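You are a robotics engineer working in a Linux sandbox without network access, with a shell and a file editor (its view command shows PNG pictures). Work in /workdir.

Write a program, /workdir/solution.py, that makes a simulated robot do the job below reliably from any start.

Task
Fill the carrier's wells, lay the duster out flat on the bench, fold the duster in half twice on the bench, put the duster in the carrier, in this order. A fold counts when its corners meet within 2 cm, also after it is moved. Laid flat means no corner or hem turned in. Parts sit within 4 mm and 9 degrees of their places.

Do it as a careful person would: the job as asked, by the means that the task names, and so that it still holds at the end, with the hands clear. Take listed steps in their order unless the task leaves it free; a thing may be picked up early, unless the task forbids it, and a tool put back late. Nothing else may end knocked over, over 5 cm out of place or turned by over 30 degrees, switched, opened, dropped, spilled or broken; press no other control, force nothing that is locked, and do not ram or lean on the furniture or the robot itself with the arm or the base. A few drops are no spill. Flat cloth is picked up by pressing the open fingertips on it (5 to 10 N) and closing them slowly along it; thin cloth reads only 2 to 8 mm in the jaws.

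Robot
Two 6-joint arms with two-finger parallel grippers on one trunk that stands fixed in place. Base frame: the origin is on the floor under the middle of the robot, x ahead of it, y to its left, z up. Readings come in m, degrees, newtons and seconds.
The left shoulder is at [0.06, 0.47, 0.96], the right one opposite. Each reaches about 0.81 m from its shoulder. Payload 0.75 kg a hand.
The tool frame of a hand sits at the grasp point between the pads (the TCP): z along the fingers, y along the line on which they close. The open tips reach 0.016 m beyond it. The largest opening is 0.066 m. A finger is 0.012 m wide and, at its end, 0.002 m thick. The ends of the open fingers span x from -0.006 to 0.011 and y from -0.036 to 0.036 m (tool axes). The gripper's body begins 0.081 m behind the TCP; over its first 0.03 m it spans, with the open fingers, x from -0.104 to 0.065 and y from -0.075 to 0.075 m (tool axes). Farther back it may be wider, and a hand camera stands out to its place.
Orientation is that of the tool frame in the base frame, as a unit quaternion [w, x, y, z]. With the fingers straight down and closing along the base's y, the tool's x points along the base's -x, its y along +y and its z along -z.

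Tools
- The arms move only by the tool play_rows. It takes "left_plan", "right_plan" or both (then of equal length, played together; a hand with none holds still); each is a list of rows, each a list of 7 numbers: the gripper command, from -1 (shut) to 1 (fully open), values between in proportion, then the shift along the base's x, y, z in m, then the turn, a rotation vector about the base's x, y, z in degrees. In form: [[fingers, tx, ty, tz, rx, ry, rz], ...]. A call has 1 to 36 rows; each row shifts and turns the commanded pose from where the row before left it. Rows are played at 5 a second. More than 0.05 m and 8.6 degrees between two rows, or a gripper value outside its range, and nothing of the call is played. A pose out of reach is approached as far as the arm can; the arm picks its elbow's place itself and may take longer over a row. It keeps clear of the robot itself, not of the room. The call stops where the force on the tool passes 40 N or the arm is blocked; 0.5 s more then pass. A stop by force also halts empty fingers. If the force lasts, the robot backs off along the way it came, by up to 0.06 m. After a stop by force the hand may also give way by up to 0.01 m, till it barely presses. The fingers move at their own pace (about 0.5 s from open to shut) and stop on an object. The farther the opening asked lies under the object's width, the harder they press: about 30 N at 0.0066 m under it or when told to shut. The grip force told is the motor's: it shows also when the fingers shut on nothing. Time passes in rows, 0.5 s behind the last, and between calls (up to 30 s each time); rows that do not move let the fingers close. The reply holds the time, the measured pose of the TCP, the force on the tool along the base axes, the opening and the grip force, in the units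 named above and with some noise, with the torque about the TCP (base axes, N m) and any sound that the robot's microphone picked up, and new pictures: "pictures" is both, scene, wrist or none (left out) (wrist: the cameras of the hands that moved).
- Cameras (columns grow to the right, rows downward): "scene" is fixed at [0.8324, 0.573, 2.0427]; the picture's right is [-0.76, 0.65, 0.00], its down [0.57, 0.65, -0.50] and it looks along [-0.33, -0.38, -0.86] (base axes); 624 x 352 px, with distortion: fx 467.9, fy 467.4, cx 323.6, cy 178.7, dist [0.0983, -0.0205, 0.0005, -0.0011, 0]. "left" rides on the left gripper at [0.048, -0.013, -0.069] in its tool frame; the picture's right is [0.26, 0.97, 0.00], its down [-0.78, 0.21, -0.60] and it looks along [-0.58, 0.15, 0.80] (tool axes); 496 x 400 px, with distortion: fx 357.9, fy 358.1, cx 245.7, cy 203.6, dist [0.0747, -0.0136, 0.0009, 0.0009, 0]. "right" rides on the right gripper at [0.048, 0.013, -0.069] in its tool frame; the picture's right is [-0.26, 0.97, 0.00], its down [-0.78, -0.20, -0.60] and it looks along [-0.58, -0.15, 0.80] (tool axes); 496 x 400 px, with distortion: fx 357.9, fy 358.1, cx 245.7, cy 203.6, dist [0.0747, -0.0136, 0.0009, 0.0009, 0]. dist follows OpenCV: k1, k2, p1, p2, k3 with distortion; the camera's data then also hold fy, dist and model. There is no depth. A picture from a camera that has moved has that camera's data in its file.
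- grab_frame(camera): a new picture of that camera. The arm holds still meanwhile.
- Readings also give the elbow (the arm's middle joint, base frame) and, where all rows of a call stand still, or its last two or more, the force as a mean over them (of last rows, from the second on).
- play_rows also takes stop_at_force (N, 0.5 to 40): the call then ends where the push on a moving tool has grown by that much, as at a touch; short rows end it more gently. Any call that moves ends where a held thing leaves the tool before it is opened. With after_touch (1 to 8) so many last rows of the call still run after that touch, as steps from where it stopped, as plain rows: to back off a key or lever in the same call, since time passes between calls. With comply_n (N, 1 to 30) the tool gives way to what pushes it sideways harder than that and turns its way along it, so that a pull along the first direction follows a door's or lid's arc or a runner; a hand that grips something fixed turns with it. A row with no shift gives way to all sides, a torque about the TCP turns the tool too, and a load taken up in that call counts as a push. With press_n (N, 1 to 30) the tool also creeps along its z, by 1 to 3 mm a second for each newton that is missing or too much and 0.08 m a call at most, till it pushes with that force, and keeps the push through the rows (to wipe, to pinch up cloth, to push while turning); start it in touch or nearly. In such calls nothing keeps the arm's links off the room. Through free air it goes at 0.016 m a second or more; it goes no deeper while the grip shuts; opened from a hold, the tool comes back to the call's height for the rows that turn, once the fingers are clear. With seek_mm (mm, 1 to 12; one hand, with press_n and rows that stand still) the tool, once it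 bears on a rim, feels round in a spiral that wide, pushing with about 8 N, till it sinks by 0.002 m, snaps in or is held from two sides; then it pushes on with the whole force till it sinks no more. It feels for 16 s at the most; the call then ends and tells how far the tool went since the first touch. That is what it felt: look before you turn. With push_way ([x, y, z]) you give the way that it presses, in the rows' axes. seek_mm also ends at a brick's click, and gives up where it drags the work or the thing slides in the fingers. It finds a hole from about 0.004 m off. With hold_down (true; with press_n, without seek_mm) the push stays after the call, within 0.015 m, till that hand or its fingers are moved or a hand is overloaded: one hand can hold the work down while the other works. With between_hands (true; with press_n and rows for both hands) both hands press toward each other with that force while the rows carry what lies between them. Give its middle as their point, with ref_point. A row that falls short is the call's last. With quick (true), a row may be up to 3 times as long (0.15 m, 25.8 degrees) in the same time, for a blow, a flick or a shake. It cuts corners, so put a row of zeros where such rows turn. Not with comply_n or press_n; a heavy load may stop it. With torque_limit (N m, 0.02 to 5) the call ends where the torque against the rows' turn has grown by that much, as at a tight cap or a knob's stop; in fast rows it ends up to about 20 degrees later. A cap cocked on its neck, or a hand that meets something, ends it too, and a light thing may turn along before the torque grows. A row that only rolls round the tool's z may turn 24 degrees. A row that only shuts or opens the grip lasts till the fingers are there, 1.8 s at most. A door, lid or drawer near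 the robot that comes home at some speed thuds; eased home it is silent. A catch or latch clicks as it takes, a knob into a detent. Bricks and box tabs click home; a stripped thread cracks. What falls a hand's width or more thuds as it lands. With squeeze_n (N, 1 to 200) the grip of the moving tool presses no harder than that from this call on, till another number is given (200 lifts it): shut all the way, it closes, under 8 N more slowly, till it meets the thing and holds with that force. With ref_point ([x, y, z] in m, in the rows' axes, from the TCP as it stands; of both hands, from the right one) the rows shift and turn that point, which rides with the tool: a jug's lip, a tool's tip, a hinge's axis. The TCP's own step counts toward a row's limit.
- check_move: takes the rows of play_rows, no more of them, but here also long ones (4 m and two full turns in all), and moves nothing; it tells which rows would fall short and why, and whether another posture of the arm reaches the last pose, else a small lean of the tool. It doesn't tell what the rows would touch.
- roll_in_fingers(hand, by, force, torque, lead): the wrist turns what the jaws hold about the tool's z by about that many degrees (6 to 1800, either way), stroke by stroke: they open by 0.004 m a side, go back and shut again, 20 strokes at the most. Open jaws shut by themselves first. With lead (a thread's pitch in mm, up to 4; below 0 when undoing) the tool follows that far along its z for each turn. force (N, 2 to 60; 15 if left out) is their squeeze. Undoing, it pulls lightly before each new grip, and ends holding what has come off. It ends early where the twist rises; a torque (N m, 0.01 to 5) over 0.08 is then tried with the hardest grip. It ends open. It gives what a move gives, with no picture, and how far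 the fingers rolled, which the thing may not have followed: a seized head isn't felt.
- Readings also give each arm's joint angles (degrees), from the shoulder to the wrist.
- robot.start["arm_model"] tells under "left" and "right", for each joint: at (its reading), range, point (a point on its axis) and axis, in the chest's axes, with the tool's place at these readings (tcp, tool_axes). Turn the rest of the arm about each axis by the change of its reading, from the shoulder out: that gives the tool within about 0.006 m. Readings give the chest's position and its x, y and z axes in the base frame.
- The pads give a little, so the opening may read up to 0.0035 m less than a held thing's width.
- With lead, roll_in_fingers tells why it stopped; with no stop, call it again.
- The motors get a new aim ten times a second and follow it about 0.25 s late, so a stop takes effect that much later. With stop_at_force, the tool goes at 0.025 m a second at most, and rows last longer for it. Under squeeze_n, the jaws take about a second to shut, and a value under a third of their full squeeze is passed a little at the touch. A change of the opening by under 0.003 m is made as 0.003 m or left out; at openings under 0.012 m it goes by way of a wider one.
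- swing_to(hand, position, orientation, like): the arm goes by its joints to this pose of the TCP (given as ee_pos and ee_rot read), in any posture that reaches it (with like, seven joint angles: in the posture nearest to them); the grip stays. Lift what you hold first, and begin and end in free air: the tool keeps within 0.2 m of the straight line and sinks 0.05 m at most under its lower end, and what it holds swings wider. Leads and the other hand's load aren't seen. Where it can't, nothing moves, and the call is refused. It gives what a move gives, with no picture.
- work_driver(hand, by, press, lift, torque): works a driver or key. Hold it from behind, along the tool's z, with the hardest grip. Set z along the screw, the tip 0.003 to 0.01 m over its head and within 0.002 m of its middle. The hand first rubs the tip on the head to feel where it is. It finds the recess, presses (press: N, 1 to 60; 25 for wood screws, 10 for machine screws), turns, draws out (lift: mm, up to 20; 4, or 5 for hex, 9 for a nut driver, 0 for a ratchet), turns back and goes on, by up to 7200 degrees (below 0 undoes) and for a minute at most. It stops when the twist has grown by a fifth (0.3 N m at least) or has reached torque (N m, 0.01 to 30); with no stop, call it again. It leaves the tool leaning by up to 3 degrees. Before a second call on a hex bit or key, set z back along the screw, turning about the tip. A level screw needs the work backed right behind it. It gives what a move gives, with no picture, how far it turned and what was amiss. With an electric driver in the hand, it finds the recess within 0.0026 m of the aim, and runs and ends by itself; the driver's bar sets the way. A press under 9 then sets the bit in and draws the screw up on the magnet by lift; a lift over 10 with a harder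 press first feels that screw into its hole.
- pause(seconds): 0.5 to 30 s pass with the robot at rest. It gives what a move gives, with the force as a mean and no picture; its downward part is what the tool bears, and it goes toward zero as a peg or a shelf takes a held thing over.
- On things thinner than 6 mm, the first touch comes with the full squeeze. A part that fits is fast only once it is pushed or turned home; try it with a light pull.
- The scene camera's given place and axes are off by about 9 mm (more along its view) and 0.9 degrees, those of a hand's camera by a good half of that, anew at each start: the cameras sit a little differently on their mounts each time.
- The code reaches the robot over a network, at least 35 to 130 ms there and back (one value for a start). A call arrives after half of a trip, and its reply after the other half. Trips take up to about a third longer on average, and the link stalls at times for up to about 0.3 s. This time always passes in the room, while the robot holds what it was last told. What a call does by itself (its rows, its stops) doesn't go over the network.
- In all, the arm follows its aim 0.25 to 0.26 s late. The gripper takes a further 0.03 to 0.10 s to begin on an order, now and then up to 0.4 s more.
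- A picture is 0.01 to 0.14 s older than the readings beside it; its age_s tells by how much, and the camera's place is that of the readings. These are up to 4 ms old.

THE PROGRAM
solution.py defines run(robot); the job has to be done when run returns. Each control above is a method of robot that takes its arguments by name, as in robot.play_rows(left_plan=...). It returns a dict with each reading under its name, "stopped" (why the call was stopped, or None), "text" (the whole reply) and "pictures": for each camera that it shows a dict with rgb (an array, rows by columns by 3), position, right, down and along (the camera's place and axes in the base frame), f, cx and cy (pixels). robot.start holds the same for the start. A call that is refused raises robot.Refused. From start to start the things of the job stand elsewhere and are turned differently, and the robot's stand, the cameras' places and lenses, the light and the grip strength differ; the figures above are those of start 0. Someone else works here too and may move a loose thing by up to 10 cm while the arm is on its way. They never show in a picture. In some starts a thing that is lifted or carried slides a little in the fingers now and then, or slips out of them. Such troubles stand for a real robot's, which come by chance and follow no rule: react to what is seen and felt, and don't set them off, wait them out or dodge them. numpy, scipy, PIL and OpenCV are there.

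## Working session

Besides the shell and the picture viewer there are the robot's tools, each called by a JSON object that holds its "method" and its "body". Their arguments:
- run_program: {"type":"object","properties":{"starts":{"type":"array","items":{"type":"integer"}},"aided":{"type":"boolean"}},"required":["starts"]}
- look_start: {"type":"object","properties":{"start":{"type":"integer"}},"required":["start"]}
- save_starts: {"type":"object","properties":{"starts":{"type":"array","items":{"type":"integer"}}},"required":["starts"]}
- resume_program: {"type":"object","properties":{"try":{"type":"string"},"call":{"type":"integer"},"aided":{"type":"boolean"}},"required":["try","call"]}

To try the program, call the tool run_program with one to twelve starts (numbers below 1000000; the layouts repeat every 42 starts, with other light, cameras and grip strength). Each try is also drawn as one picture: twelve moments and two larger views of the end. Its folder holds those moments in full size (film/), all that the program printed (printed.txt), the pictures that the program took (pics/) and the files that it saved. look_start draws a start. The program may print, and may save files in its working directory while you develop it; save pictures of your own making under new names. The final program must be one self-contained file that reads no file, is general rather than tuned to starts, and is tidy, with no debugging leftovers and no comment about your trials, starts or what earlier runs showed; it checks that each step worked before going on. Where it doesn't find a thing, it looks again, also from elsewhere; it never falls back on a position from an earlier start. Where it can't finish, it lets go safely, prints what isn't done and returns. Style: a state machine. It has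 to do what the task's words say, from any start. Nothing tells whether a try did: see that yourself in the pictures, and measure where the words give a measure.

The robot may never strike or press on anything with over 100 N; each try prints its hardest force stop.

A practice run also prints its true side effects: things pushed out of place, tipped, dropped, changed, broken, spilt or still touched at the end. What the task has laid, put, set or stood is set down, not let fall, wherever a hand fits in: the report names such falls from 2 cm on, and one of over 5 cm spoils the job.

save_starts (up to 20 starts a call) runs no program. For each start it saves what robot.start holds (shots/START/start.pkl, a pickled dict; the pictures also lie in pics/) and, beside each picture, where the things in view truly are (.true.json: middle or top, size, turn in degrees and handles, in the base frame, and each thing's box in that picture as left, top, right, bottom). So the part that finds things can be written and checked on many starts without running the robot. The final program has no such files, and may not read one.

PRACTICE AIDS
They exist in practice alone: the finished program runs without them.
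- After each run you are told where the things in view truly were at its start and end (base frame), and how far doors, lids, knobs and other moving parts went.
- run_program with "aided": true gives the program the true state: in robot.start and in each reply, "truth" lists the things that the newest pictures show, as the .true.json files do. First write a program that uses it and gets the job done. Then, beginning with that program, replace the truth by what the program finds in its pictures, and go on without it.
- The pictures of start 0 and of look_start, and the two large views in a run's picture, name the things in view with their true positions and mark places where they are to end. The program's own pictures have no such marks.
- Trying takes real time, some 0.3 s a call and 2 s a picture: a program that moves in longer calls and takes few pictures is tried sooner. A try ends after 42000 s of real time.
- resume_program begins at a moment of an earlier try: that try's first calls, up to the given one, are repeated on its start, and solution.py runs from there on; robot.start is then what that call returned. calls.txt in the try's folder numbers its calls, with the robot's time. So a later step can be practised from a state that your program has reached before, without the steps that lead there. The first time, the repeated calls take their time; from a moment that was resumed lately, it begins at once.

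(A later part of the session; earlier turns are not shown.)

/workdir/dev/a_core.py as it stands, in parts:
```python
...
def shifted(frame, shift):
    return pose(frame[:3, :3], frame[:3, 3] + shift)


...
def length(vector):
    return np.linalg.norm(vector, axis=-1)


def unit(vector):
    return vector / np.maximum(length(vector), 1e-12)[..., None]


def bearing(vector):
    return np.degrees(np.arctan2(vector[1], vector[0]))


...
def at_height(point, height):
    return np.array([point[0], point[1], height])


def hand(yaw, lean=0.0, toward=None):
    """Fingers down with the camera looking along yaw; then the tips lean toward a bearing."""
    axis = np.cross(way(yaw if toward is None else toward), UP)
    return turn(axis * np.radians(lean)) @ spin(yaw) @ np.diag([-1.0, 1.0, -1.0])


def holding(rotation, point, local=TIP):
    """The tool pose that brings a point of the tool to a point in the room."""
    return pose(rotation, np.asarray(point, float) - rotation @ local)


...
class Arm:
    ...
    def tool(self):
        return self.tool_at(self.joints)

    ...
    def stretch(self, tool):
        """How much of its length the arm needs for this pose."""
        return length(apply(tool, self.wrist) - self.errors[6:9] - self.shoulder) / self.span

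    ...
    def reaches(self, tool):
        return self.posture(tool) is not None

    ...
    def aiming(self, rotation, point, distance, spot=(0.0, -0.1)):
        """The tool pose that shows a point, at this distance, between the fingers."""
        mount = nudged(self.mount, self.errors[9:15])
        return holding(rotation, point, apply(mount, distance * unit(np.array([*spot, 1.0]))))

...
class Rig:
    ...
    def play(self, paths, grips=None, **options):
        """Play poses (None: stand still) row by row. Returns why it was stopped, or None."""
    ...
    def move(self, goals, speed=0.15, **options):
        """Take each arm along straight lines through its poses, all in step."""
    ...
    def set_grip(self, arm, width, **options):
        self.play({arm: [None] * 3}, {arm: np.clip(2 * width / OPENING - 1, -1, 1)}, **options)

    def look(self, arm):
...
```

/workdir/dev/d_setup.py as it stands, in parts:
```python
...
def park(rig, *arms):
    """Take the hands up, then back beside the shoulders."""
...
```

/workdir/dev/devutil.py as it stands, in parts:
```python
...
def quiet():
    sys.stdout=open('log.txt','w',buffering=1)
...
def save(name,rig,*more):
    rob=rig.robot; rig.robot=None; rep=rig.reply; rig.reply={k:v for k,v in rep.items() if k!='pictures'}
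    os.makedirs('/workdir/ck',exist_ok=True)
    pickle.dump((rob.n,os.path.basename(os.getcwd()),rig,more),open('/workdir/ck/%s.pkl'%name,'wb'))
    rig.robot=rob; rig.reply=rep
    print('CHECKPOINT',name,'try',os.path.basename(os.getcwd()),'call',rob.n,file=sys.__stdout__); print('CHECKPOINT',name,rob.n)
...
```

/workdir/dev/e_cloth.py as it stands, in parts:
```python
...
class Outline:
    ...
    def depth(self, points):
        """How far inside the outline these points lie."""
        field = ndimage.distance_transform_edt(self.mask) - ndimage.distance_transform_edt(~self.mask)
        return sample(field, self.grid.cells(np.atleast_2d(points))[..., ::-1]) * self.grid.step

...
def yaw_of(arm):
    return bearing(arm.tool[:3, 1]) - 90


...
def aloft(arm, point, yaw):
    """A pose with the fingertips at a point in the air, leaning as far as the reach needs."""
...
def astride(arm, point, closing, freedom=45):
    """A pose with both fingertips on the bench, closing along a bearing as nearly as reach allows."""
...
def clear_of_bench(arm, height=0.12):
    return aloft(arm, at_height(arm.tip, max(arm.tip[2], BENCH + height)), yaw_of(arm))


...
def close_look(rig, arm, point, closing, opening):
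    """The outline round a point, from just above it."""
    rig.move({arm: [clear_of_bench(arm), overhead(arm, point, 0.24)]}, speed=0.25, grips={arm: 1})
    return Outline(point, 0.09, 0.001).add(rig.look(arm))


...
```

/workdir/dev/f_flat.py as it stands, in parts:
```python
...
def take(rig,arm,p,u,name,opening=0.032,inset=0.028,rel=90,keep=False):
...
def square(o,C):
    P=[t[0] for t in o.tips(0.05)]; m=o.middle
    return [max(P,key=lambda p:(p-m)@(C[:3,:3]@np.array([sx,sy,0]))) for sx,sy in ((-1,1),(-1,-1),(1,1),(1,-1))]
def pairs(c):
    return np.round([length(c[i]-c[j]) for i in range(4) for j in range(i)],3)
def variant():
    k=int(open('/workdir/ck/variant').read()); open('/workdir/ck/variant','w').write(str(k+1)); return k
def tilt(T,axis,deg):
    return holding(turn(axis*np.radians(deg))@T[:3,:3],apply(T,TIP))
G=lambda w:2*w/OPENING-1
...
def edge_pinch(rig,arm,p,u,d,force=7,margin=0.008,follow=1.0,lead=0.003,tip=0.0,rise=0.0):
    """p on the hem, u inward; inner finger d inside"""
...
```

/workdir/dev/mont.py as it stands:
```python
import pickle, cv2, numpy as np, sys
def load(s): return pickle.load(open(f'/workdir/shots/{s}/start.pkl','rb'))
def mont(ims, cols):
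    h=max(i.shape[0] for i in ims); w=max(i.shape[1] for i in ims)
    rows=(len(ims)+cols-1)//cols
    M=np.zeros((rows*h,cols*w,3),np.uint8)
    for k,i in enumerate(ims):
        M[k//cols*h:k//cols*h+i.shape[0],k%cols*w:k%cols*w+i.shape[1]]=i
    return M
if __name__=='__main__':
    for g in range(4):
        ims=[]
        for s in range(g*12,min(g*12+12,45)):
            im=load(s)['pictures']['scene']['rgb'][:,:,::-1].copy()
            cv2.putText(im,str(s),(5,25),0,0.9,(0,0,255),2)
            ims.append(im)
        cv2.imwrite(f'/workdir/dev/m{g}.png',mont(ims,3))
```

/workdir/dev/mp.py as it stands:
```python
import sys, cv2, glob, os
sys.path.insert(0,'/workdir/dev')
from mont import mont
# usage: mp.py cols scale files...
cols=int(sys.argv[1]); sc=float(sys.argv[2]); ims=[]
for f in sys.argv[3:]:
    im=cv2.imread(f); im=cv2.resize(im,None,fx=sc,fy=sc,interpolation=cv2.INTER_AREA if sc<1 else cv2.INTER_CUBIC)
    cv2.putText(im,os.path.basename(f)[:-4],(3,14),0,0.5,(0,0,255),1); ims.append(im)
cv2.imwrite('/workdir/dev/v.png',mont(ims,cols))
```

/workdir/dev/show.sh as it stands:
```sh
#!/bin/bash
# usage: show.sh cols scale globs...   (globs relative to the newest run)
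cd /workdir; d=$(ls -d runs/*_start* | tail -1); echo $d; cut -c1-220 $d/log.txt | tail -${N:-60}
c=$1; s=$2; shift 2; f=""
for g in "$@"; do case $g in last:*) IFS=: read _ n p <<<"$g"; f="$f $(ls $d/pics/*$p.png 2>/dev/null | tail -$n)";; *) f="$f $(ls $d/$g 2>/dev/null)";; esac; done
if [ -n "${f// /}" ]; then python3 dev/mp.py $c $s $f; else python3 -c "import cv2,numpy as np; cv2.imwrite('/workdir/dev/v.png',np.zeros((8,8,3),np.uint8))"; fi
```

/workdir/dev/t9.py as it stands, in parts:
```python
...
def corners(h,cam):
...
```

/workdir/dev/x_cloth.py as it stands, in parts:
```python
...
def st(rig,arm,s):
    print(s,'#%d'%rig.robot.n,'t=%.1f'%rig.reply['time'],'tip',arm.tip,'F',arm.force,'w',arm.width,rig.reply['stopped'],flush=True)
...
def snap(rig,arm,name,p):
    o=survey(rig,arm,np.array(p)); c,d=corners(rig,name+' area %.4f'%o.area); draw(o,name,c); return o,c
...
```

{"method": "resume_program", "body": {"try": "036_start1", "call": 154, "aided": true}}

```text
start 1: the program ran to its end; ended at 342 s after 60 calls; force stops 0; side effects: none; picture: runs/040_start1/film.png
truly, at the start (base frame, m): screen spray middle [0.57, -0.365, 0.796], turned -93.0 degrees; contact cleaner middle [0.578, -0.236, 0.791], turned -93.0 degrees; dusting brush middle [0.585, -0.111, 0.784], turned -93.0 degrees; heat paste middle [0.566, -0.43, 0.767], turned -93.0 degrees; solder dispenser middle [0.574, -0.3, 0.775], turned -93.0 degrees; fuse pack middle [0.581, -0.171, 0.77], turned -93.0 degrees; duster middle [0.51, 0.17, 0.761], its own corners [[0.484, 0.178, 0.741], [0.426, 0.112, 0.761], [0.634, 0.136, 0.741], [0.552, 0.273, 0.742]], 24% lying open; bench top [0.577, -0.206, 0.74], turned -93.0 degrees; carrier top [0.389, -0.21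, 0.744], turned -93.0 degrees; house-call carrier middle [0.385, -0.275, 0.757], turned -93.0 degrees; long steel tray middle [0.576, -0.27, 0.746], turned -93.0 degrees; folded blue t-shirt middle [0.436, -0.683, 0.769], turned -92.0 degrees; folded blue t-shirt middle [0.442, -0.691, 0.749], turned -95.0 degrees
truly, at the end (base frame, m): screen spray middle [0.57, -0.365, 0.796], turned -93.0 degrees; contact cleaner middle [0.578, -0.236, 0.791], turned -93.0 degrees; dusting brush middle [0.585, -0.111, 0.784], turned -93.0 degrees; heat paste middle [0.566, -0.43, 0.767], turned -93.0 degrees; solder dispenser middle [0.574, -0.3, 0.775], turned -93.0 degrees; fuse pack middle [0.581, -0.171, 0.77], turned -93.0 degrees; duster middle [0.389, 0.13, 0.743], its own corners [[0.33, 0.301, 0.749], [0.3, -0.022, 0.752], [0.297, -0.026, 0.747], [0.326, 0.302, 0.741]], 50% lying open; carrier top [0.389, -0.21, 0.744], turned -93.0 degrees; folded blue t-shirt middle [0.436, -0.683, 0.769], turned -92.0 degrees; folded blue t-shirt middle [0.442, -0.691, 0.749], turned -95.0 degrees; house-call carrier middle [0.385, -0.275, 0.757], turned -93.0 degrees; blue lead middle [0.485, 0.584, 0.743]; blue plug middle [0.354, 0.593, 0.746], turned -93.0 degrees; blue plug middle [0.616, 0.578, 0.746], turned -93.0 degrees; white lead middle [0.488, 0.639, 0.743]; white plug middle [0.354, 0.648, 0.746], turned -93.0 degrees
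```

```bash
cd /workdir; dev/show.sh 3 0.7 last:12:left
```

```text
runs/040_start1
d 0.03 [0.4091 0.2871 0.74  ]
  down: inner at 0.0302 z 0.7429 [-6.42  2.89 10.8 ]
  shut: inner at 0.0320 w 0.0099 [-3.6  3.7  8.8]
lifted #163 t=281.9 tip [0.4046 0.2468 0.7993] F [-0.3  0.  -2.8] w 0.0031 None
 #164 open 0.46 top 0.81 own [[0.337, 0.288, 0.79], [0.298, -0.021, 0.752], [0.295, -0.025, 0.747], [0.338, 0.29, 0.786]] {}
released #169 open 0.5 top 0.761 own [[0.33, 0.298, 0.75], [0.298, -0.021, 0.752], [0.295, -0.025, 0.747], [0.331, 0.301, 0.743]] {}
d 0.016 [0.3923 0.2851 0.74  ]
  down: inner at 0.0160 z 0.7432 [-5.3   2.44  8.83]
  shut: inner at 0.0164 w 0.0065 [-2.6  2.7  7.9]
lifted #178 t=300.3 tip [0.3893 0.2584 0.8003] F [ 0.4 -0.8 -3.2] w 0.002 None
 #179 open 0.49 top 0.809 own [[0.329, 0.287, 0.785], [0.298, -0.021, 0.752], [0.295, -0.025, 0.747], [0.333, 0.303, 0.745]] {}
released #184 open 0.5 top 0.761 own [[0.336, 0.301, 0.75], [0.298, -0.021, 0.752], [0.295, -0.025, 0.747], [0.334, 0.303, 0.741]] {}
d 0.024 [0.3682 0.2916 0.74  ]
  down: inner at 0.0236 z 0.7430 [-3.87  2.11 10.75]
  shut: inner at 0.0239 w 0.0082 [ 0.3  3.8 10.3]
lifted #193 t=318.4 tip [0.3643 0.2576 0.802 ] F [-0.5 -0.1 -3.8] w 0.0027 None
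 #194 open 0.47 top 0.827 own [[0.342, 0.265, 0.827], [0.3, -0.024, 0.752], [0.297, -0.028, 0.747], [0.336, 0.271, 0.816]] {}
released #199 open 0.5 top 0.761 own [[0.327, 0.3, 0.75], [0.299, -0.023, 0.752], [0.296, -0.028, 0.747], [0.326, 0.302, 0.741]] {}
d 0.04 [0.4093 0.2891 0.74  ]
  down: inner at 0.0407 z 0.7433 [-6.14  3.1   9.81]
  shut: inner at 0.0397 w 0.0048 [-3.8  2.8  6.6]
lifted #208 t=336.9 tip [0.4032 0.2375 0.7991] F [-0.1  0.4 -3.8] w 0.0041 None
 #209 open 0.45 top 0.823 own [[0.337, 0.286, 0.8], [0.3, -0.022, 0.752], [0.297, -0.026, 0.747], [0.356, 0.296, 0.767]] {}
released #214 open 0.5 top 0.761 own [[0.33, 0.301, 0.749], [0.3, -0.022, 0.752], [0.297, -0.026, 0.747], [0.326, 0.302, 0.741]] {}
```

View /workdir/dev/v.png

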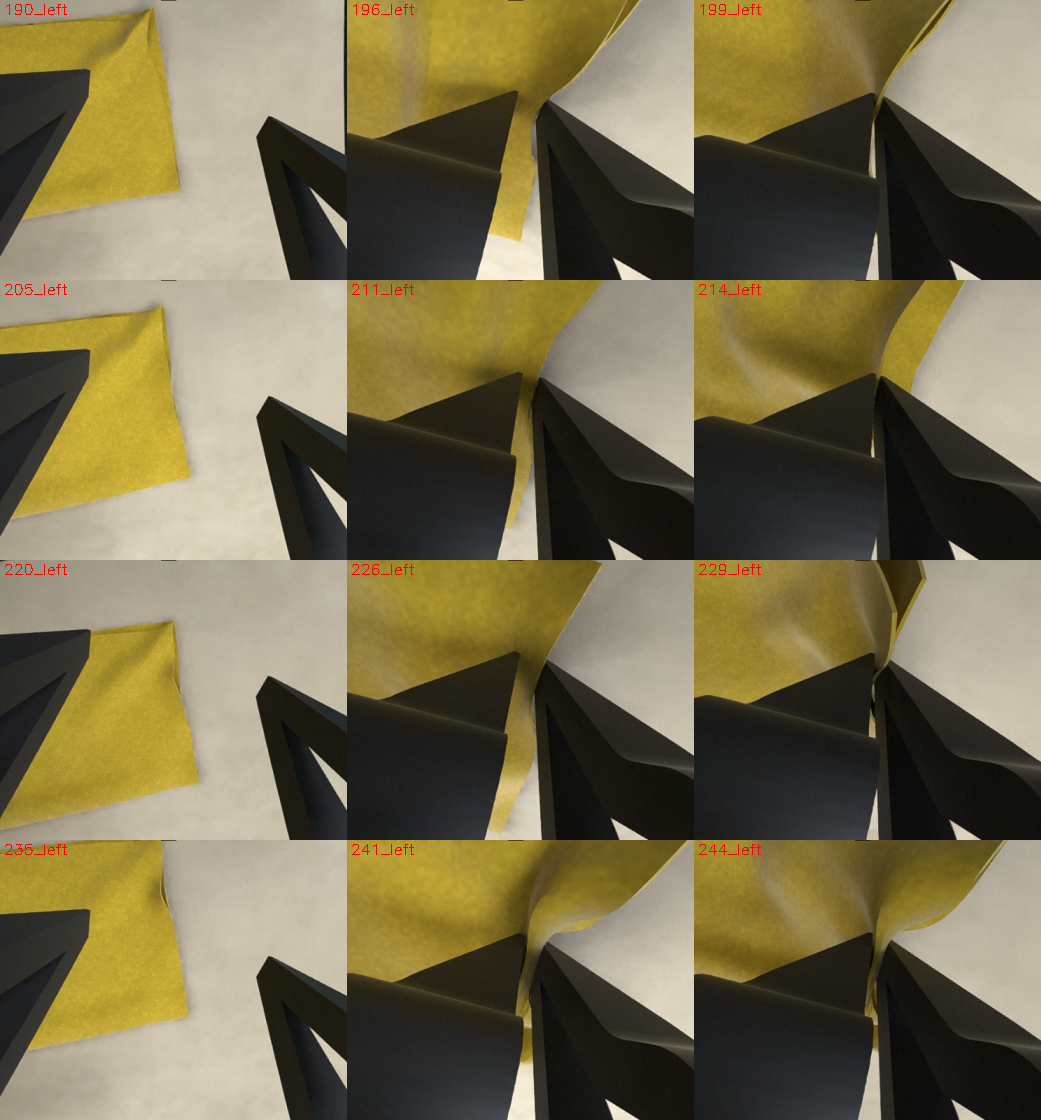

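```bash
cd /workdir; echo 0 > ck/variant; cat > solution.py <<'EOF'
import sys; sys.path.insert(0,'/workdir/dev')
from f_flat import *
def run(robot):
    quiet(); v=variant()
    rig,cal,o=load('fold1b_1',robot); L=rig.left; R=rig.right; C=cal.carrier
    nl,nr,fl,fr=square(o,C); b=unit(nl+fl-nr-fr); a=np.cross(b,UP); ya=bearing(a)
    d,f,tip=((0.028,0.47,3),(0.028,0.33,3))[v]
    p=nl+(fl-nl)*f; e=nr+(fr-nr)*f
    oo=close_look(rig,L,p,0,0); s=np.arange(-0.03,0.03,0.0005); p=p+b*s[np.argmax(oo.depth(p+s[:,None]*b)<0)]
    edge_pinch(rig,L,p,-b,d,tip=tip); y=yaw_of(L)
    S=length(p-e); b=unit(p-e)
    P=lambda s,z,lean:holding(hand(y,lean,bearing(-b)),e+b*s+UP*z)
    rig.move({L:P(S-d-0.01,0.04,10)},speed=0.08); st(rig,L,'lifted')
    rig.move({L:[P(0.25,0.09,15),P(0.17,0.115,0)]},speed=0.12); corners(rig,'top'); rig.look(L)
    rig.move({L:[P(0.09,0.085,-10),P(0.05,0.05,-10)]},speed=0.12); corners(rig,'over'); rig.look(L)
    T=P(d,0.014,-10); print(L.stretch(T)); rig.move({L:T},speed=0.08); corners(rig,'down'); st(rig,L,'down'); rig.look(L)
    rig.set_grip(L,0.04); corners(rig,'open'); rig.look(L)
    rig.move({L:[P(d-0.005,0.05,-5),P(d,0.1,0)]},speed=0.08)
    o,c=snap(rig,L,'2',e+b*0.08); print(pairs(c)); save('fold2%s_1'%'ab'[v],rig,cal,o)
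EOF
cat > dev/shown.sh <<'EOF'
#!/bin/bash
# usage: shown.sh n cols scale globs...   (the n newest runs)
cd /workdir; n=$1; c=$2; s=$3; shift 3; f=""
for d in $(ls -dtr runs/*_start* | tail -$n); do echo "== $d"; cut -c1-${W:-200} $d/log.txt | grep -E "${P:-.}" | tail -${N:-40}
for g in "$@"; do case $g in last:*) IFS=: read _ k p <<<"$g"; f="$f $(ls $d/pics/*$p.png 2>/dev/null | tail -$k)";; first:*) IFS=: read _ j k p <<<"$g"; f="$f $(ls $d/pics/*$p.png 2>/dev/null | tail -n +$j | head -$k)";; *) f="$f $(ls $d/$g 2>/dev/null)";; esac; done; done
if [ -n "${f// /}" ]; then python3 dev/mp.py $c $s $f; else python3 -c "import cv2,numpy as np; cv2.imwrite('/workdir/dev/v.png',np.zeros((8,8,3),np.uint8))"; fi
EOF
chmod +x dev/shown.sh
```

```text
(no output)
```

{"method": "resume_program", "body": {"try": "036_start1", "call": 154, "aided": true}}

```text
start 1: the program ran to its end; ended at 299 s after 26 calls; force stops 0; side effects: none; picture: runs/041_start1/film.png
truly, at the start (base frame, m): screen spray middle [0.57, -0.365, 0.796], turned -93.0 degrees; contact cleaner middle [0.578, -0.236, 0.791], turned -93.0 degrees; dusting brush middle [0.585, -0.111, 0.784], turned -93.0 degrees; heat paste middle [0.566, -0.43, 0.767], turned -93.0 degrees; solder dispenser middle [0.574, -0.3, 0.775], turned -93.0 degrees; fuse pack middle [0.581, -0.171, 0.77], turned -93.0 degrees; duster middle [0.51, 0.17, 0.761], its own corners [[0.484, 0.178, 0.741], [0.426, 0.112, 0.761], [0.634, 0.136, 0.741], [0.552, 0.273, 0.742]], 24% lying open; bench top [0.577, -0.206, 0.74], turned -93.0 degrees; carrier top [0.389, -0.21, 0.744], turned -93.0 degrees; house-call carrier middle [0.385, -0.275, 0.757], turned -93.0 degrees; long steel tray middle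 [0.576, -0.27, 0.746], turned -93.0 degrees; folded blue t-shirt middle [0.436, -0.683, 0.769], turned -92.0 degrees; folded blue t-shirt middle [0.442, -0.691, 0.749], turned -95.0 degrees
truly, at the end (base frame, m): screen spray middle [0.57, -0.365, 0.796], turned -93.0 degrees; contact cleaner middle [0.578, -0.236, 0.791], turned -93.0 degrees; dusting brush middle [0.585, -0.111, 0.784], turned -93.0 degrees; heat paste middle [0.566, -0.43, 0.767], turned -93.0 degrees; solder dispenser middle [0.574, -0.3, 0.775], turned -93.0 degrees; fuse pack middle [0.581, -0.171, 0.77], turned -93.0 degrees; duster middle [0.381, 0.045, 0.745], its own corners [[0.294, -0.014, 0.772], [0.297, -0.027, 0.752], [0.294, -0.03, 0.747], [0.381, 0.055, 0.749]], 26% lying open; bench top [0.577, -0.206, 0.74], turned -93.0 degrees; carrier top [0.389, -0.21, 0.744], turned -93.0 degrees; folded blue t-shirt middle [0.436, -0.683, 0.769], turned -92.0 degrees; folded blue t-shirt middle [0.442, -0.691, 0.749], turned -95.0 degrees; house-call carrier middle [0.385, -0.275, 0.757], turned -93.0 degrees; long steel tray middle [0.576, -0.27, 0.746], turned -93.0 degrees
CHECKPOINT fold2a_1 try 041_start1 call 180
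```

{"method": "resume_program", "body": {"try": "036_start1", "call": 154, "aided": true}}

```text
start 1: the program ran to its end; ended at 297 s after 24 calls; force stops 0; side effects: none; picture: runs/042_start1/film.png
truly, at the start (base frame, m): screen spray middle [0.57, -0.365, 0.796], turned -93.0 degrees; contact cleaner middle [0.578, -0.236, 0.791], turned -93.0 degrees; dusting brush middle [0.585, -0.111, 0.784], turned -93.0 degrees; heat paste middle [0.566, -0.43, 0.767], turned -93.0 degrees; solder dispenser middle [0.574, -0.3, 0.775], turned -93.0 degrees; fuse pack middle [0.581, -0.171, 0.77], turned -93.0 degrees; duster middle [0.51, 0.17, 0.761], its own corners [[0.484, 0.178, 0.741], [0.426, 0.112, 0.761], [0.634, 0.136, 0.741], [0.552, 0.273, 0.742]], 24% lying open; bench top [0.577, -0.206, 0.74], turned -93.0 degrees; carrier top [0.389, -0.21, 0.744], turned -93.0 degrees; house-call carrier middle [0.385, -0.275, 0.757], turned -93.0 degrees; long steel tray middle [0.576, -0.27, 0.746], turned -93.0 degrees; folded blue t-shirt middle [0.436, -0.683, 0.769], turned -92.0 degrees; folded blue t-shirt middle [0.442, -0.691, 0.749], turned -95.0 degrees
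truly, at the end (base frame, m): screen spray middle [0.57, -0.365, 0.796], turned -93.0 degrees; contact cleaner middle [0.578, -0.236, 0.791], turned -93.0 degrees; dusting brush middle [0.585, -0.111, 0.784], turned -93.0 degrees; heat paste middle [0.566, -0.43, 0.767], turned -93.0 degrees; solder dispenser middle [0.574, -0.3, 0.775], turned -93.0 degrees; fuse pack middle [0.581, -0.171, 0.77], turned -93.0 degrees; duster middle [0.378, 0.044, 0.747], its own corners [[0.293, -0.022, 0.759], [0.297, -0.033, 0.745], [0.294, -0.036, 0.744], [0.299, -0.015, 0.766]], 26% lying open; bench top [0.577, -0.206, 0.74], turned -93.0 degrees; carrier top [0.389, -0.21, 0.744], turned -93.0 degrees; folded blue t-shirt middle [0.436, -0.683, 0.769], turned -92.0 degrees; folded blue t-shirt middle [0.442, -0.691, 0.749], turned -95.0 degrees; house-call carrier middle [0.385, -0.275, 0.757], turned -93.0 degrees; long steel tray middle [0.576, -0.27, 0.746], turned -93.0 degrees
CHECKPOINT fold2b_1 try 042_start1 call 178
```

```bash
cd /workdir; dev/shown.sh 2 5 0.6 first:2:4:left top_2.png
```

```text
== runs/041_start1
  down: inner at 0.0280 z 0.7429 [-6.28  2.94 10.14]
  shut: inner at 0.0267 w 0.0051 [-2.1  3.3  8.7]
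lifted #162 t=280.8 tip [0.3935 0.246  0.7756] F [ 4.  -2.5 -3.1] w 0.0024 None
top #164 open 0.33 top 0.869 own [[0.311, 0.134, 0.865], [0.297, -0.025, 0.752], [0.294, -0.029, 0.747], [0.362, 0.192, 0.857]] {}
over #167 open 0.27 top 0.802 own [[0.293, -0.001, 0.79], [0.297, -0.026, 0.752], [0.294, -0.03, 0.747], [0.38, 0.061, 0.752]] {}
1.0047425538728205
   #169 ['left hand out of reach, approached as far as the arm can: row 3 (row 3: joint 2 at its end (1 is at the shoulder); short by 0.013 m and 0.0 degrees)']
down #170 open 0.26 top 0.795 own [[0.293, -0.013, 0.774], [0.297, -0.027, 0.752], [0.294, -0.031, 0.747], [0.381, 0.055, 0.747]] {}
down #170 t=287.8 tip [ 0.3676 -0.01    0.7644] F [-5.5  8.9  1.9] w 0.0024 None
open #173 open 0.26 top 0.784 own [[0.294, -0.013, 0.774], [0.297, -0.027, 0.752], [0.294, -0.03, 0.747], [0.38, 0.057, 0.746]] {}
2 area 0.0290 #180 open 0.26 top 0.772 own [[0.294, -0.014, 0.772], [0.297, -0.027, 0.752], [0.294, -0.03, 0.747], [0.381, 0.055, 0.749]] {}
[0.024 0.03  0.007 0.113 0.117 0.122]
CHECKPOINT fold2a_1 180
== runs/042_start1
  down: inner at 0.0278 z 0.7429 [-5.96  2.87 10.46]
  shut: inner at 0.0301 w 0.0102 [-2.8  3.7  9.1]
lifted #162 t=280.8 tip [0.3711 0.2489 0.7751] F [ 3.6 -2.6 -3.1] w 0.0027 None
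top #164 open 0.34 top 0.866 own [[0.31, 0.131, 0.866], [0.298, -0.026, 0.753], [0.295, -0.03, 0.747], [0.318, 0.148, 0.861]] {}
over #167 open 0.27 top 0.798 own [[0.294, 0.001, 0.792], [0.298, -0.028, 0.752], [0.295, -0.032, 0.747], [0.299, 0.007, 0.79]] {}
0.9807652019789251
down #170 open 0.26 top 0.778 own [[0.297, -0.022, 0.769], [0.297, -0.032, 0.743], [0.294, -0.036, 0.741], [0.303, -0.015, 0.767]] {}
down #170 t=287.9 tip [ 0.3456 -0.015   0.7556] F [-5.2  9.5  3.7] w 0.0034 None
open #173 open 0.26 top 0.777 own [[0.293, -0.022, 0.764], [0.297, -0.032, 0.745], [0.294, -0.036, 0.744], [0.302, -0.015, 0.768]] {}
2 area 0.0291 #178 open 0.26 top 0.778 own [[0.293, -0.022, 0.759], [0.297, -0.033, 0.745], [0.294, -0.036, 0.744], [0.299, -0.015, 0.766]] {}
[0.018 0.021 0.004 0.012 0.028 0.031]
CHECKPOINT fold2b_1 178
```

View /workdir/dev/v.png

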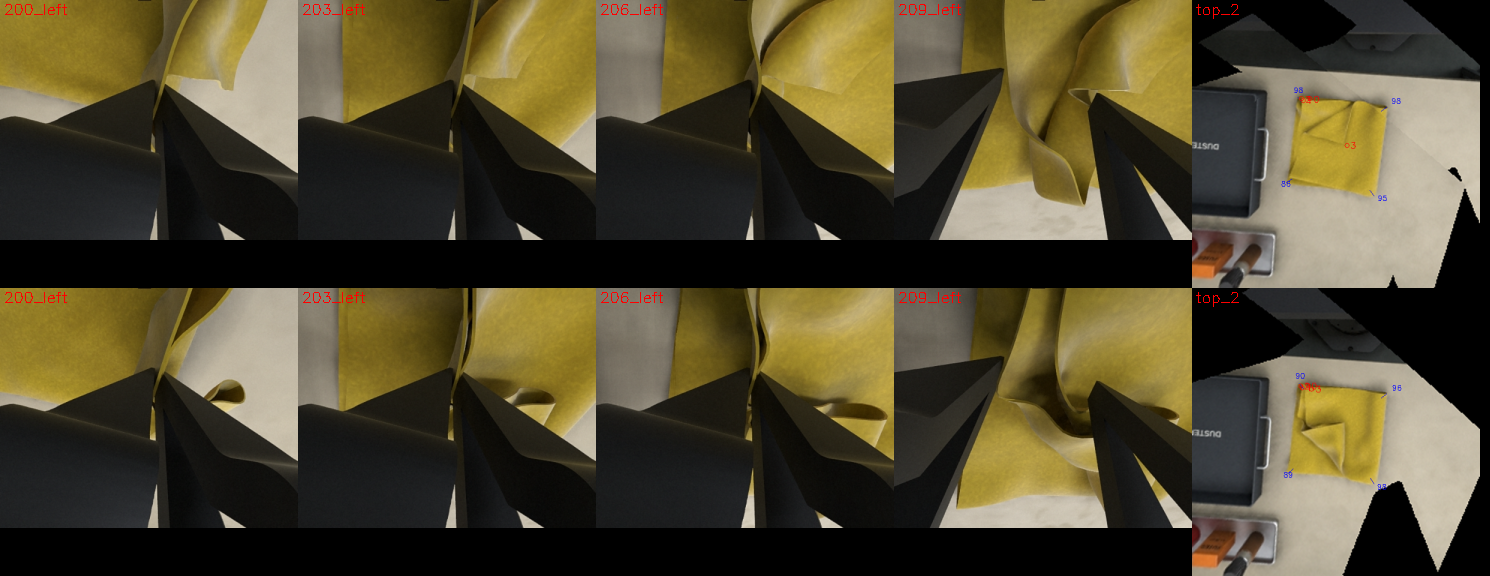

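```bash
cd /workdir; cat dev/crop.py; echo 0 > ck/variant; cat > solution.py <<'EOF'
import sys; sys.path.insert(0,'/workdir/dev')
from f_flat import *
def run(robot):
    quiet()
    rig,cal,o=load('fold1b_1',robot); L=arm=rig.left; R=rig.right; C=cal.carrier
    nl,nr,fl,fr=square(o,C); b=unit(nl+fl-nr-fr); a=np.cross(b,UP); ya=bearing(a); u=-b
    for d,f,tip,force in ((0.028,0.47,3,7),(0.028,0.47,8,7),(0.028,0.4,0,7),(0.028,0.4,20,5)):
        p=nl+(fl-nl)*f
        oo=close_look(rig,L,p,0,0); s=np.arange(-0.03,0.03,0.0005); p=p+b*s[np.argmax(oo.depth(p+s[:,None]*b)<0)]
        w=d+0.008; q=at_height(p+u*(d-w/2),BENCH)
        T=astride(arm,q,bearing(u),0); T=tilt(T,np.cross(u,UP),tip)
        rig.move({arm:[shifted(T,UP*0.08),shifted(T,UP*0.045)]},grips={arm:G(w)})
        rig.move({arm:shifted(T,UP*0.025)},speed=0.08); rig.move({arm:shifted(T,UP*0.01)},speed=0.06)
        rig.play({arm:[None]*6},press_n=force,push_way=[0,0,-1]); print('  down: inner at %.4f z %.4f tilt %.1f'%((arm.tip-p)@u+arm.width/2,arm.tip[2],np.degrees(arm.tool[:3,2]@u)),arm.force)
        ws=np.r_[np.arange(w-0.005,0.0065,-0.005),0]; ss=-np.diff(np.r_[w,np.maximum(ws,0.004)])/2; ss[0]+=0.003
        for k,(x,s) in enumerate(zip(ws,ss)):
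            rig.take(rig.robot.play_rows(left_plan=[[float(G(x)),*map(float,u*s),0,0,0]],press_n=force,push_way=[0,0,-1],pictures='wrist' if k else 'none'))
            print('   inner at %.4f w %.4f z %.4f tilt %.1f'%((arm.tip-p)@u+arm.width/2,arm.width,arm.tip[2],np.degrees(arm.tool[:3,2]@u)),arm.force)
        arm.grip=-1.
        rig.move({L:shifted(L.tool,UP*0.05-b*0.01)},speed=0.08); st(rig,L,'lifted'); corners(rig); rig.look(L)
        rig.move({L:shifted(L.tool,-UP*0.042+b*0.01)},speed=0.08); rig.set_grip(L,0.05); rig.move({L:clear_of_bench(L)})
EOF
```

```text
import cv2,sys,numpy as np
sys.path.insert(0,'/workdir/dev')
from mont import mont
cols=int(sys.argv[1]); x0,x1,y0,y1=map(int,sys.argv[2].split(',')); sc=float(sys.argv[3]); ims=[]
for f in sys.argv[4:]:
    im=cv2.resize(cv2.imread(f)[y0:y1,x0:x1],None,fx=sc,fy=sc,interpolation=cv2.INTER_CUBIC if sc>1 else cv2.INTER_AREA); cv2.putText(im,f.split('/')[-1][:-4],(3,14),0,0.45,(0,0,255),1); ims.append(im)
cv2.imwrite('/workdir/dev/v.png',mont(ims,cols))
```

{"method": "resume_program", "body": {"try": "036_start1", "call": 154, "aided": true}}

```text
start 1: the program ran to its end; ended at 358 s after 72 calls; force stops 0; side effects: none; picture: runs/043_start1/film.png
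truly, at the start (base frame, m): screen spray middle [0.57, -0.365, 0.796], turned -93.0 degrees; contact cleaner middle [0.578, -0.236, 0.791], turned -93.0 degrees; dusting brush middle [0.585, -0.111, 0.784], turned -93.0 degrees; heat paste middle [0.566, -0.43, 0.767], turned -93.0 degrees; solder dispenser middle [0.574, -0.3, 0.775], turned -93.0 degrees; fuse pack middle [0.581, -0.171, 0.77], turned -93.0 degrees; duster middle [0.51, 0.17, 0.761], its own corners [[0.484, 0.178, 0.741], [0.426, 0.112, 0.761], [0.634, 0.136, 0.741], [0.552, 0.273, 0.742]], 24% lying open; bench top [0.577, -0.206, 0.74], turned -93.0 degrees; carrier top [0.389, -0.21, 0.744], turned -93.0 degrees; house-call carrier middle [0.385, -0.275, 0.757], turned -93.0 degrees; long steel tray middle [0.576, -0.27, 0.746], turned -93.0 degrees; folded blue t-shirt middle [0.436, -0.683, 0.769], turned -92.0 degrees; folded blue t-shirt middle [0.442, -0.691, 0.749], turned -95.0 degrees
truly, at the end (base frame, m): screen spray middle [0.57, -0.365, 0.796], turned -93.0 degrees; contact cleaner middle [0.578, -0.236, 0.791], turned -93.0 degrees; dusting brush middle [0.585, -0.111, 0.784], turned -93.0 degrees; heat paste middle [0.566, -0.43, 0.767], turned -93.0 degrees; solder dispenser middle [0.574, -0.3, 0.775], turned -93.0 degrees; fuse pack middle [0.581, -0.171, 0.77], turned -93.0 degrees; duster middle [0.392, 0.125, 0.743], its own corners [[0.35, 0.297, 0.747], [0.298, -0.023, 0.752], [0.295, -0.027, 0.747], [0.326, 0.296, 0.746]], 50% lying open; carrier top [0.389, -0.21, 0.744], turned -93.0 degrees; folded blue t-shirt middle [0.436, -0.683, 0.769], turned -92.0 degrees; folded blue t-shirt middle [0.442, -0.691, 0.749], turned -95.0 degrees; house-call carrier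 middle [0.385, -0.275, 0.757], turned -93.0 degrees; blue plug middle [0.354, 0.593, 0.746], turned -93.0 degrees; blue lead middle [0.485, 0.584, 0.743]; blue plug middle [0.616, 0.578, 0.746], turned -93.0 degrees; white plug middle [0.354, 0.648, 0.746], turned -93.0 degrees; white lead middle [0.488, 0.639, 0.743]
```

```bash
cd /workdir; d=$(ls -dtr runs/*_start* | tail -1); cut -c1-170 $d/log.txt; python3 dev/crop.py 6 150,390,20,260 1 $(ls $d/pics/*left.png | awk 'NR%7!=1')
```

```text
  down: inner at 0.0278 z 0.7429 tilt 3.2 [-6.71  2.97  9.99]
   inner at 0.0281 w 0.0309 z 0.7434 tilt 3.2 [-3.8  2.3  2.9]
   inner at 0.0280 w 0.0258 z 0.7432 tilt 3.2 [-4.7  3.1  8.3]
   inner at 0.0268 w 0.0160 z 0.7433 tilt 3.4 [-2.1  2.6 11.2]
   inner at 0.0287 w 0.0160 z 0.7437 tilt 3.4 [-1.9  2.2  6.8]
   #165 play_rows t=283.3 stopped: stopped in row 1 (left hand): the held thing left the tool; the commanded pose is now the measured one
   inner at 0.0280 w 0.0143 z 0.7441 tilt 3.5 [0.2 0.  2.6]
   inner at 0.0222 w 0.0014 z 0.7443 tilt 3.6 [-2.7  2.7  4.8]
lifted #167 t=285.5 tip [0.404  0.253  0.7927] F [-0.3 -0.6 -3.8] w 0.0014 None
 #168 open 0.49 top 0.801 own [[0.349, 0.3, 0.75], [0.297, -0.022, 0.752], [0.294, -0.026, 0.747], [0.343, 0.299, 0.744]] {}
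  down: inner at 0.0274 z 0.7446 tilt 8.2 [-2.27  1.64 10.49]
   inner at 0.0233 w 0.0309 z 0.7444 tilt 8.2 [-2.2  3.6  4.3]
   inner at 0.0221 w 0.0269 z 0.7442 tilt 8.1 [-2.9  3.7  7.6]
   inner at 0.0190 w 0.0218 z 0.7438 tilt 7.9 [-4.   6.3  8.6]
   inner at 0.0159 w 0.0167 z 0.7432 tilt 7.7 [-4.2  8.4 11.2]
   inner at 0.0257 w 0.0116 z 0.7438 tilt 7.9 [-3.4  3.6  5.9]
   inner at 0.0267 w 0.0075 z 0.7450 tilt 8.3 [-3.4  2.9 10.2]
lifted #185 t=308.1 tip [0.3986 0.2468 0.7912] F [-0.4  0.8 -3.7] w 0.0027 None
 #186 open 0.47 top 0.802 own [[0.348, 0.284, 0.791], [0.297, -0.021, 0.752], [0.294, -0.026, 0.747], [0.359, 0.29, 0.769]] {}
  down: inner at 0.0284 z 0.7433 tilt 0.6 [-0.81  0.47  8.42]
   inner at 0.0276 w 0.0309 z 0.7435 tilt 0.8 [-3.   2.7  7.9]
   inner at 0.0265 w 0.0255 z 0.7436 tilt 0.3 [-3.   3.5  9.6]
   inner at 0.0257 w 0.0201 z 0.7436 tilt 0.3 [-2.9  4.   8.8]
   inner at 0.0256 w 0.0156 z 0.7437 tilt 0.4 [-3.1  4.   9.3]
   inner at 0.0255 w 0.0122 z 0.7437 tilt 0.5 [-1.5  3.1  8.3]
   inner at 0.0255 w 0.0041 z 0.7438 tilt 0.2 [-3.9  4.1 10.8]
lifted #203 t=329.9 tip [0.3871 0.2403 0.7917] F [ 0.2  1.1 -4. ] w 0.0024 None
 #204 open 0.45 top 0.833 own [[0.354, 0.239, 0.833], [0.298, -0.022, 0.752], [0.295, -0.026, 0.747], [0.354, 0.239, 0.827]] {}
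  down: inner at 0.0264 z 0.7483 tilt 19.9 [-4.44  2.09  9.36]
   inner at 0.0287 w 0.0309 z 0.7482 tilt 19.8 [-2.9  1.2  1.7]
   inner at 0.0286 w 0.0262 z 0.7468 tilt 19.4 [-3.8  1.3  3. ]
   inner at 0.0268 w 0.0214 z 0.7460 tilt 19.6 [-5.5  4.9  7.7]
   inner at 0.0284 w 0.0163 z 0.7451 tilt 19.5 [-5.8  3.3  4.2]
   inner at 0.0285 w 0.0112 z 0.7442 tilt 19.5 [-3.1  0.   2. ]
   inner at 0.0283 w 0.0051 z 0.7454 tilt 19.6 [-4.2  2.8  9.3]
lifted #221 t=352.8 tip [0.3866 0.2408 0.791 ] F [-0.1  0.5 -3.1] w 0.0027 None
 #222 open 0.47 top 0.804 own [[0.331, 0.26, 0.799], [0.298, -0.022, 0.752], [0.295, -0.026, 0.747], [0.333, 0.286, 0.784]] {}
```

View /workdir/dev/v.png

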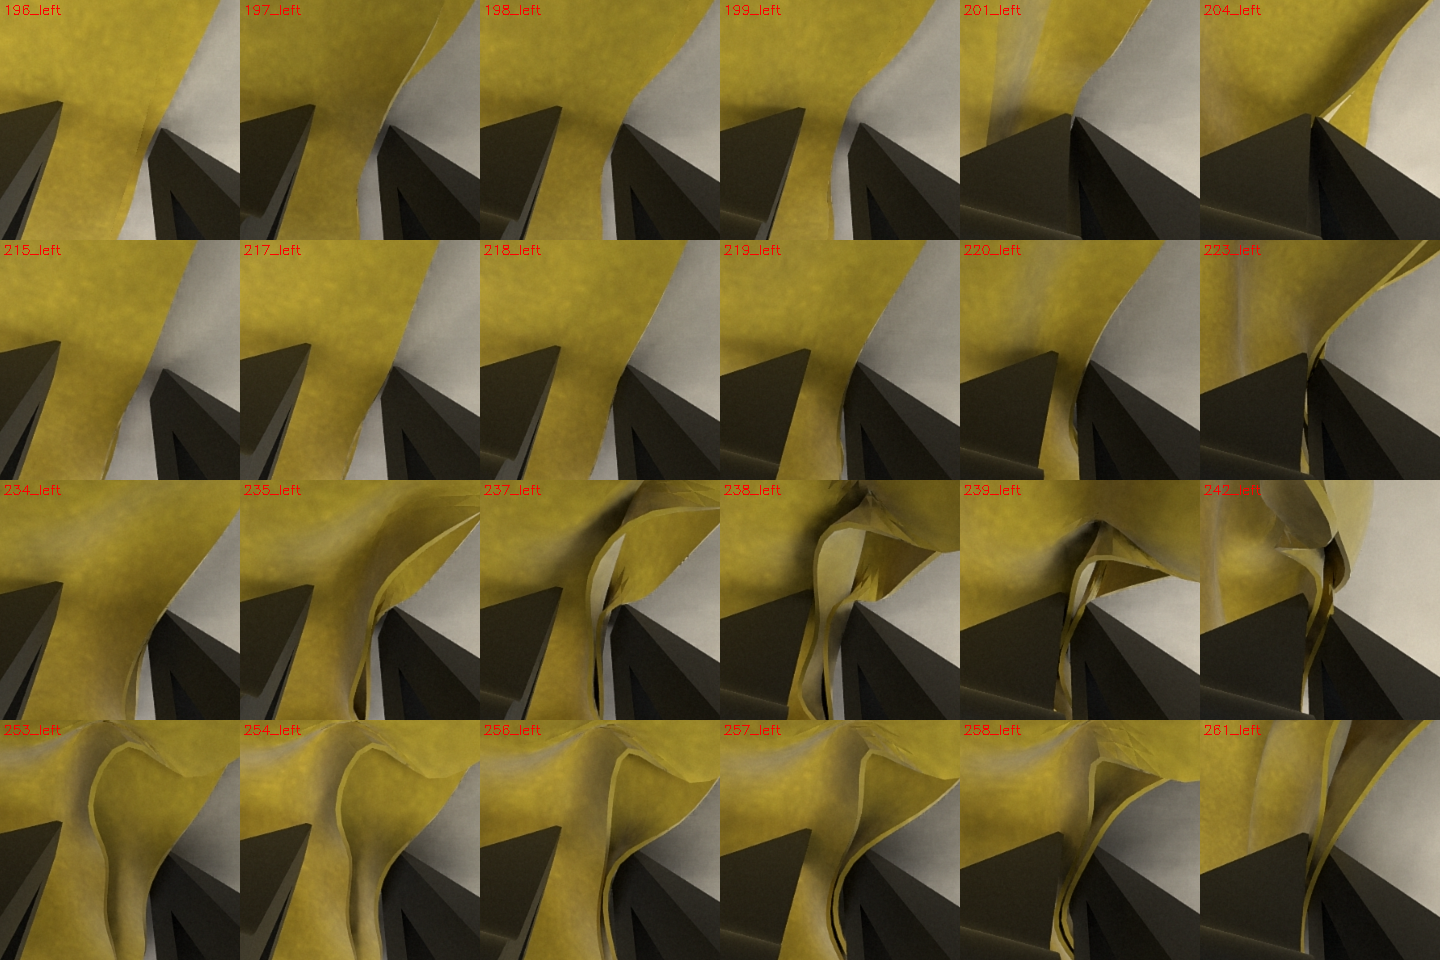

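```bash
cd /workdir; echo 0 > ck/variant; cat > solution.py <<'EOF'
import sys; sys.path.insert(0,'/workdir/dev')
from f_flat import *
def run(robot):
    quiet(); v=variant()
    rig,cal,o=load('fold1b_1',robot); L=rig.left; R=rig.right; C=cal.carrier
    nl,nr,fl,fr=square(o,C); b=unit(nl+fl-nr-fr); a=np.cross(b,UP); ya=bearing(a)
    d,f,tip=((0.05,0.42,2.5),(0.042,0.33,2))[v]
    p=nl+(fl-nl)*f; e=nr+(fr-nr)*f
    T=R.aiming(hand(75,45),e+b*0.2+UP*0.1,0.42,(0,-0.1)); print(R.reaches(T)); rig.move({R:T},speed=0.3)
    oo=close_look(rig,L,p,0,0); s=np.arange(-0.03,0.03,0.0005); p=p+b*s[np.argmax(oo.depth(p+s[:,None]*b)<0)]
    edge_pinch(rig,L,p,-b,d,tip=tip); y=yaw_of(L)
    S=length(p-e); b=unit(p-e)
    P=lambda s,z:aloft(L,e+b*s+UP*z,y)
    rig.move({L:P(S-d,0.05)},speed=0.08); st(rig,L,'lifted'); rig.look(L)
    rig.move({L:[P(0.24,0.2),P(0.24,0.32)]},speed=0.15); corners(rig,'top'); rig.look(R)
    rig.move({L:[P(0.2,0.265),P(0.08,0.2),P(-0.02,0.14)]},speed=0.15); corners(rig,'over'); rig.look(L)
    rig.move({L:[P(0.0,0.11),P(0.06,0.09),P(0.105,0.05)]},speed=0.12); c,_=corners(rig,'back'); rig.look(L)
    s=((c[1]+c[2])/2-[0.003,0.006,0]-e)@b; print('lower end',s)
    rig.move({L:P(s-d,0.016)},speed=0.08); corners(rig,'down'); st(rig,L,'down')
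    rig.set_grip(L,0.04); corners(rig,'open'); rig.look(L)
    rig.move({L:clear_of_bench(L)},speed=0.08); park(rig,R)
    o,c=snap(rig,L,'2',e+b*0.08); print(pairs(c)); save('fold2%s_1'%'ab'[v],rig,cal,o)
EOF
```

```text
(no output)
```

{"method": "resume_program", "body": {"try": "036_start1", "call": 154, "aided": true}}

```text
start 1: the program ran to its end; ended at 312 s after 31 calls; force stops 0; side effects: none; picture: runs/044_start1/film.png
truly, at the start (base frame, m): screen spray middle [0.57, -0.365, 0.796], turned -93.0 degrees; contact cleaner middle [0.578, -0.236, 0.791], turned -93.0 degrees; dusting brush middle [0.585, -0.111, 0.784], turned -93.0 degrees; heat paste middle [0.566, -0.43, 0.767], turned -93.0 degrees; solder dispenser middle [0.574, -0.3, 0.775], turned -93.0 degrees; fuse pack middle [0.581, -0.171, 0.77], turned -93.0 degrees; duster middle [0.51, 0.17, 0.761], its own corners [[0.484, 0.178, 0.741], [0.426, 0.112, 0.761], [0.634, 0.136, 0.741], [0.552, 0.273, 0.742]], 24% lying open; bench top [0.577, -0.206, 0.74], turned -93.0 degrees; carrier top [0.389, -0.21, 0.744], turned -93.0 degrees; house-call carrier middle [0.385, -0.275, 0.757], turned -93.0 degrees; long steel tray middle [0.576, -0.27, 0.746], turned -93.0 degrees; folded blue t-shirt middle [0.436, -0.683, 0.769], turned -92.0 degrees; folded blue t-shirt middle [0.442, -0.691, 0.749], turned -95.0 degrees
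truly, at the end (base frame, m): screen spray middle [0.57, -0.365, 0.796], turned -93.0 degrees; contact cleaner middle [0.578, -0.236, 0.791], turned -93.0 degrees; dusting brush middle [0.585, -0.111, 0.784], turned -93.0 degrees; heat paste middle [0.566, -0.43, 0.767], turned -93.0 degrees; solder dispenser middle [0.574, -0.3, 0.775], turned -93.0 degrees; fuse pack middle [0.581, -0.171, 0.77], turned -93.0 degrees; duster middle [0.39, 0.076, 0.75], its own corners [[0.311, 0.126, 0.741], [0.331, 0.139, 0.741], [0.349, 0.184, 0.741], [0.319, 0.13, 0.741]], 26% lying open; bench top [0.577, -0.206, 0.74], turned -93.0 degrees; carrier top [0.389, -0.21, 0.744], turned -93.0 degrees; folded blue t-shirt middle [0.436, -0.683, 0.769], turned -92.0 degrees; folded blue t-shirt middle [0.442, -0.691, 0.749], turned -95.0 degrees; house-call carrier middle [0.385, -0.275, 0.757], turned -93.0 degrees; long steel tray middle [0.576, -0.27, 0.746], turned -93.0 degrees
CHECKPOINT fold2a_1 try 044_start1 call 185
```

{"method": "resume_program", "body": {"try": "036_start1", "call": 154, "aided": true}}

```text
start 1: the program ran to its end; ended at 309 s after 29 calls; force stops 0; side effects: none; picture: runs/045_start1/film.png
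truly, at the start (base frame, m): screen spray middle [0.57, -0.365, 0.796], turned -93.0 degrees; contact cleaner middle [0.578, -0.236, 0.791], turned -93.0 degrees; dusting brush middle [0.585, -0.111, 0.784], turned -93.0 degrees; heat paste middle [0.566, -0.43, 0.767], turned -93.0 degrees; solder dispenser middle [0.574, -0.3, 0.775], turned -93.0 degrees; fuse pack middle [0.581, -0.171, 0.77], turned -93.0 degrees; duster middle [0.51, 0.17, 0.761], its own corners [[0.484, 0.178, 0.741], [0.426, 0.112, 0.761], [0.634, 0.136, 0.741], [0.552, 0.273, 0.742]], 24% lying open; bench top [0.577, -0.206, 0.74], turned -93.0 degrees; carrier top [0.389, -0.21, 0.744], turned -93.0 degrees; house-call carrier middle [0.385, -0.275, 0.757], turned -93.0 degrees; long steel tray middle [0.576, -0.27, 0.746], turned -93.0 degrees; folded blue t-shirt middle [0.436, -0.683, 0.769], turned -92.0 degrees; folded blue t-shirt middle [0.442, -0.691, 0.749], turned -95.0 degrees
truly, at the end (base frame, m): screen spray middle [0.57, -0.365, 0.796], turned -93.0 degrees; contact cleaner middle [0.578, -0.236, 0.791], turned -93.0 degrees; dusting brush middle [0.585, -0.111, 0.784], turned -93.0 degrees; heat paste middle [0.566, -0.43, 0.767], turned -93.0 degrees; solder dispenser middle [0.574, -0.3, 0.775], turned -93.0 degrees; fuse pack middle [0.581, -0.171, 0.77], turned -93.0 degrees; duster middle [0.38, 0.1, 0.754], its own corners [[0.318, 0.164, 0.747], [0.334, 0.204, 0.745], [0.318, 0.22, 0.741], [0.327, 0.169, 0.749]], 24% lying open; bench top [0.577, -0.206, 0.74], turned -93.0 degrees; carrier top [0.389, -0.21, 0.744], turned -93.0 degrees; folded blue t-shirt middle [0.436, -0.683, 0.769], turned -92.0 degrees; folded blue t-shirt middle [0.442, -0.691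, 0.749], turned -95.0 degrees; house-call carrier middle [0.385, -0.275, 0.757], turned -93.0 degrees; long steel tray middle [0.576, -0.27, 0.746], turned -93.0 degrees
CHECKPOINT fold2b_1 try 045_start1 call 183
```

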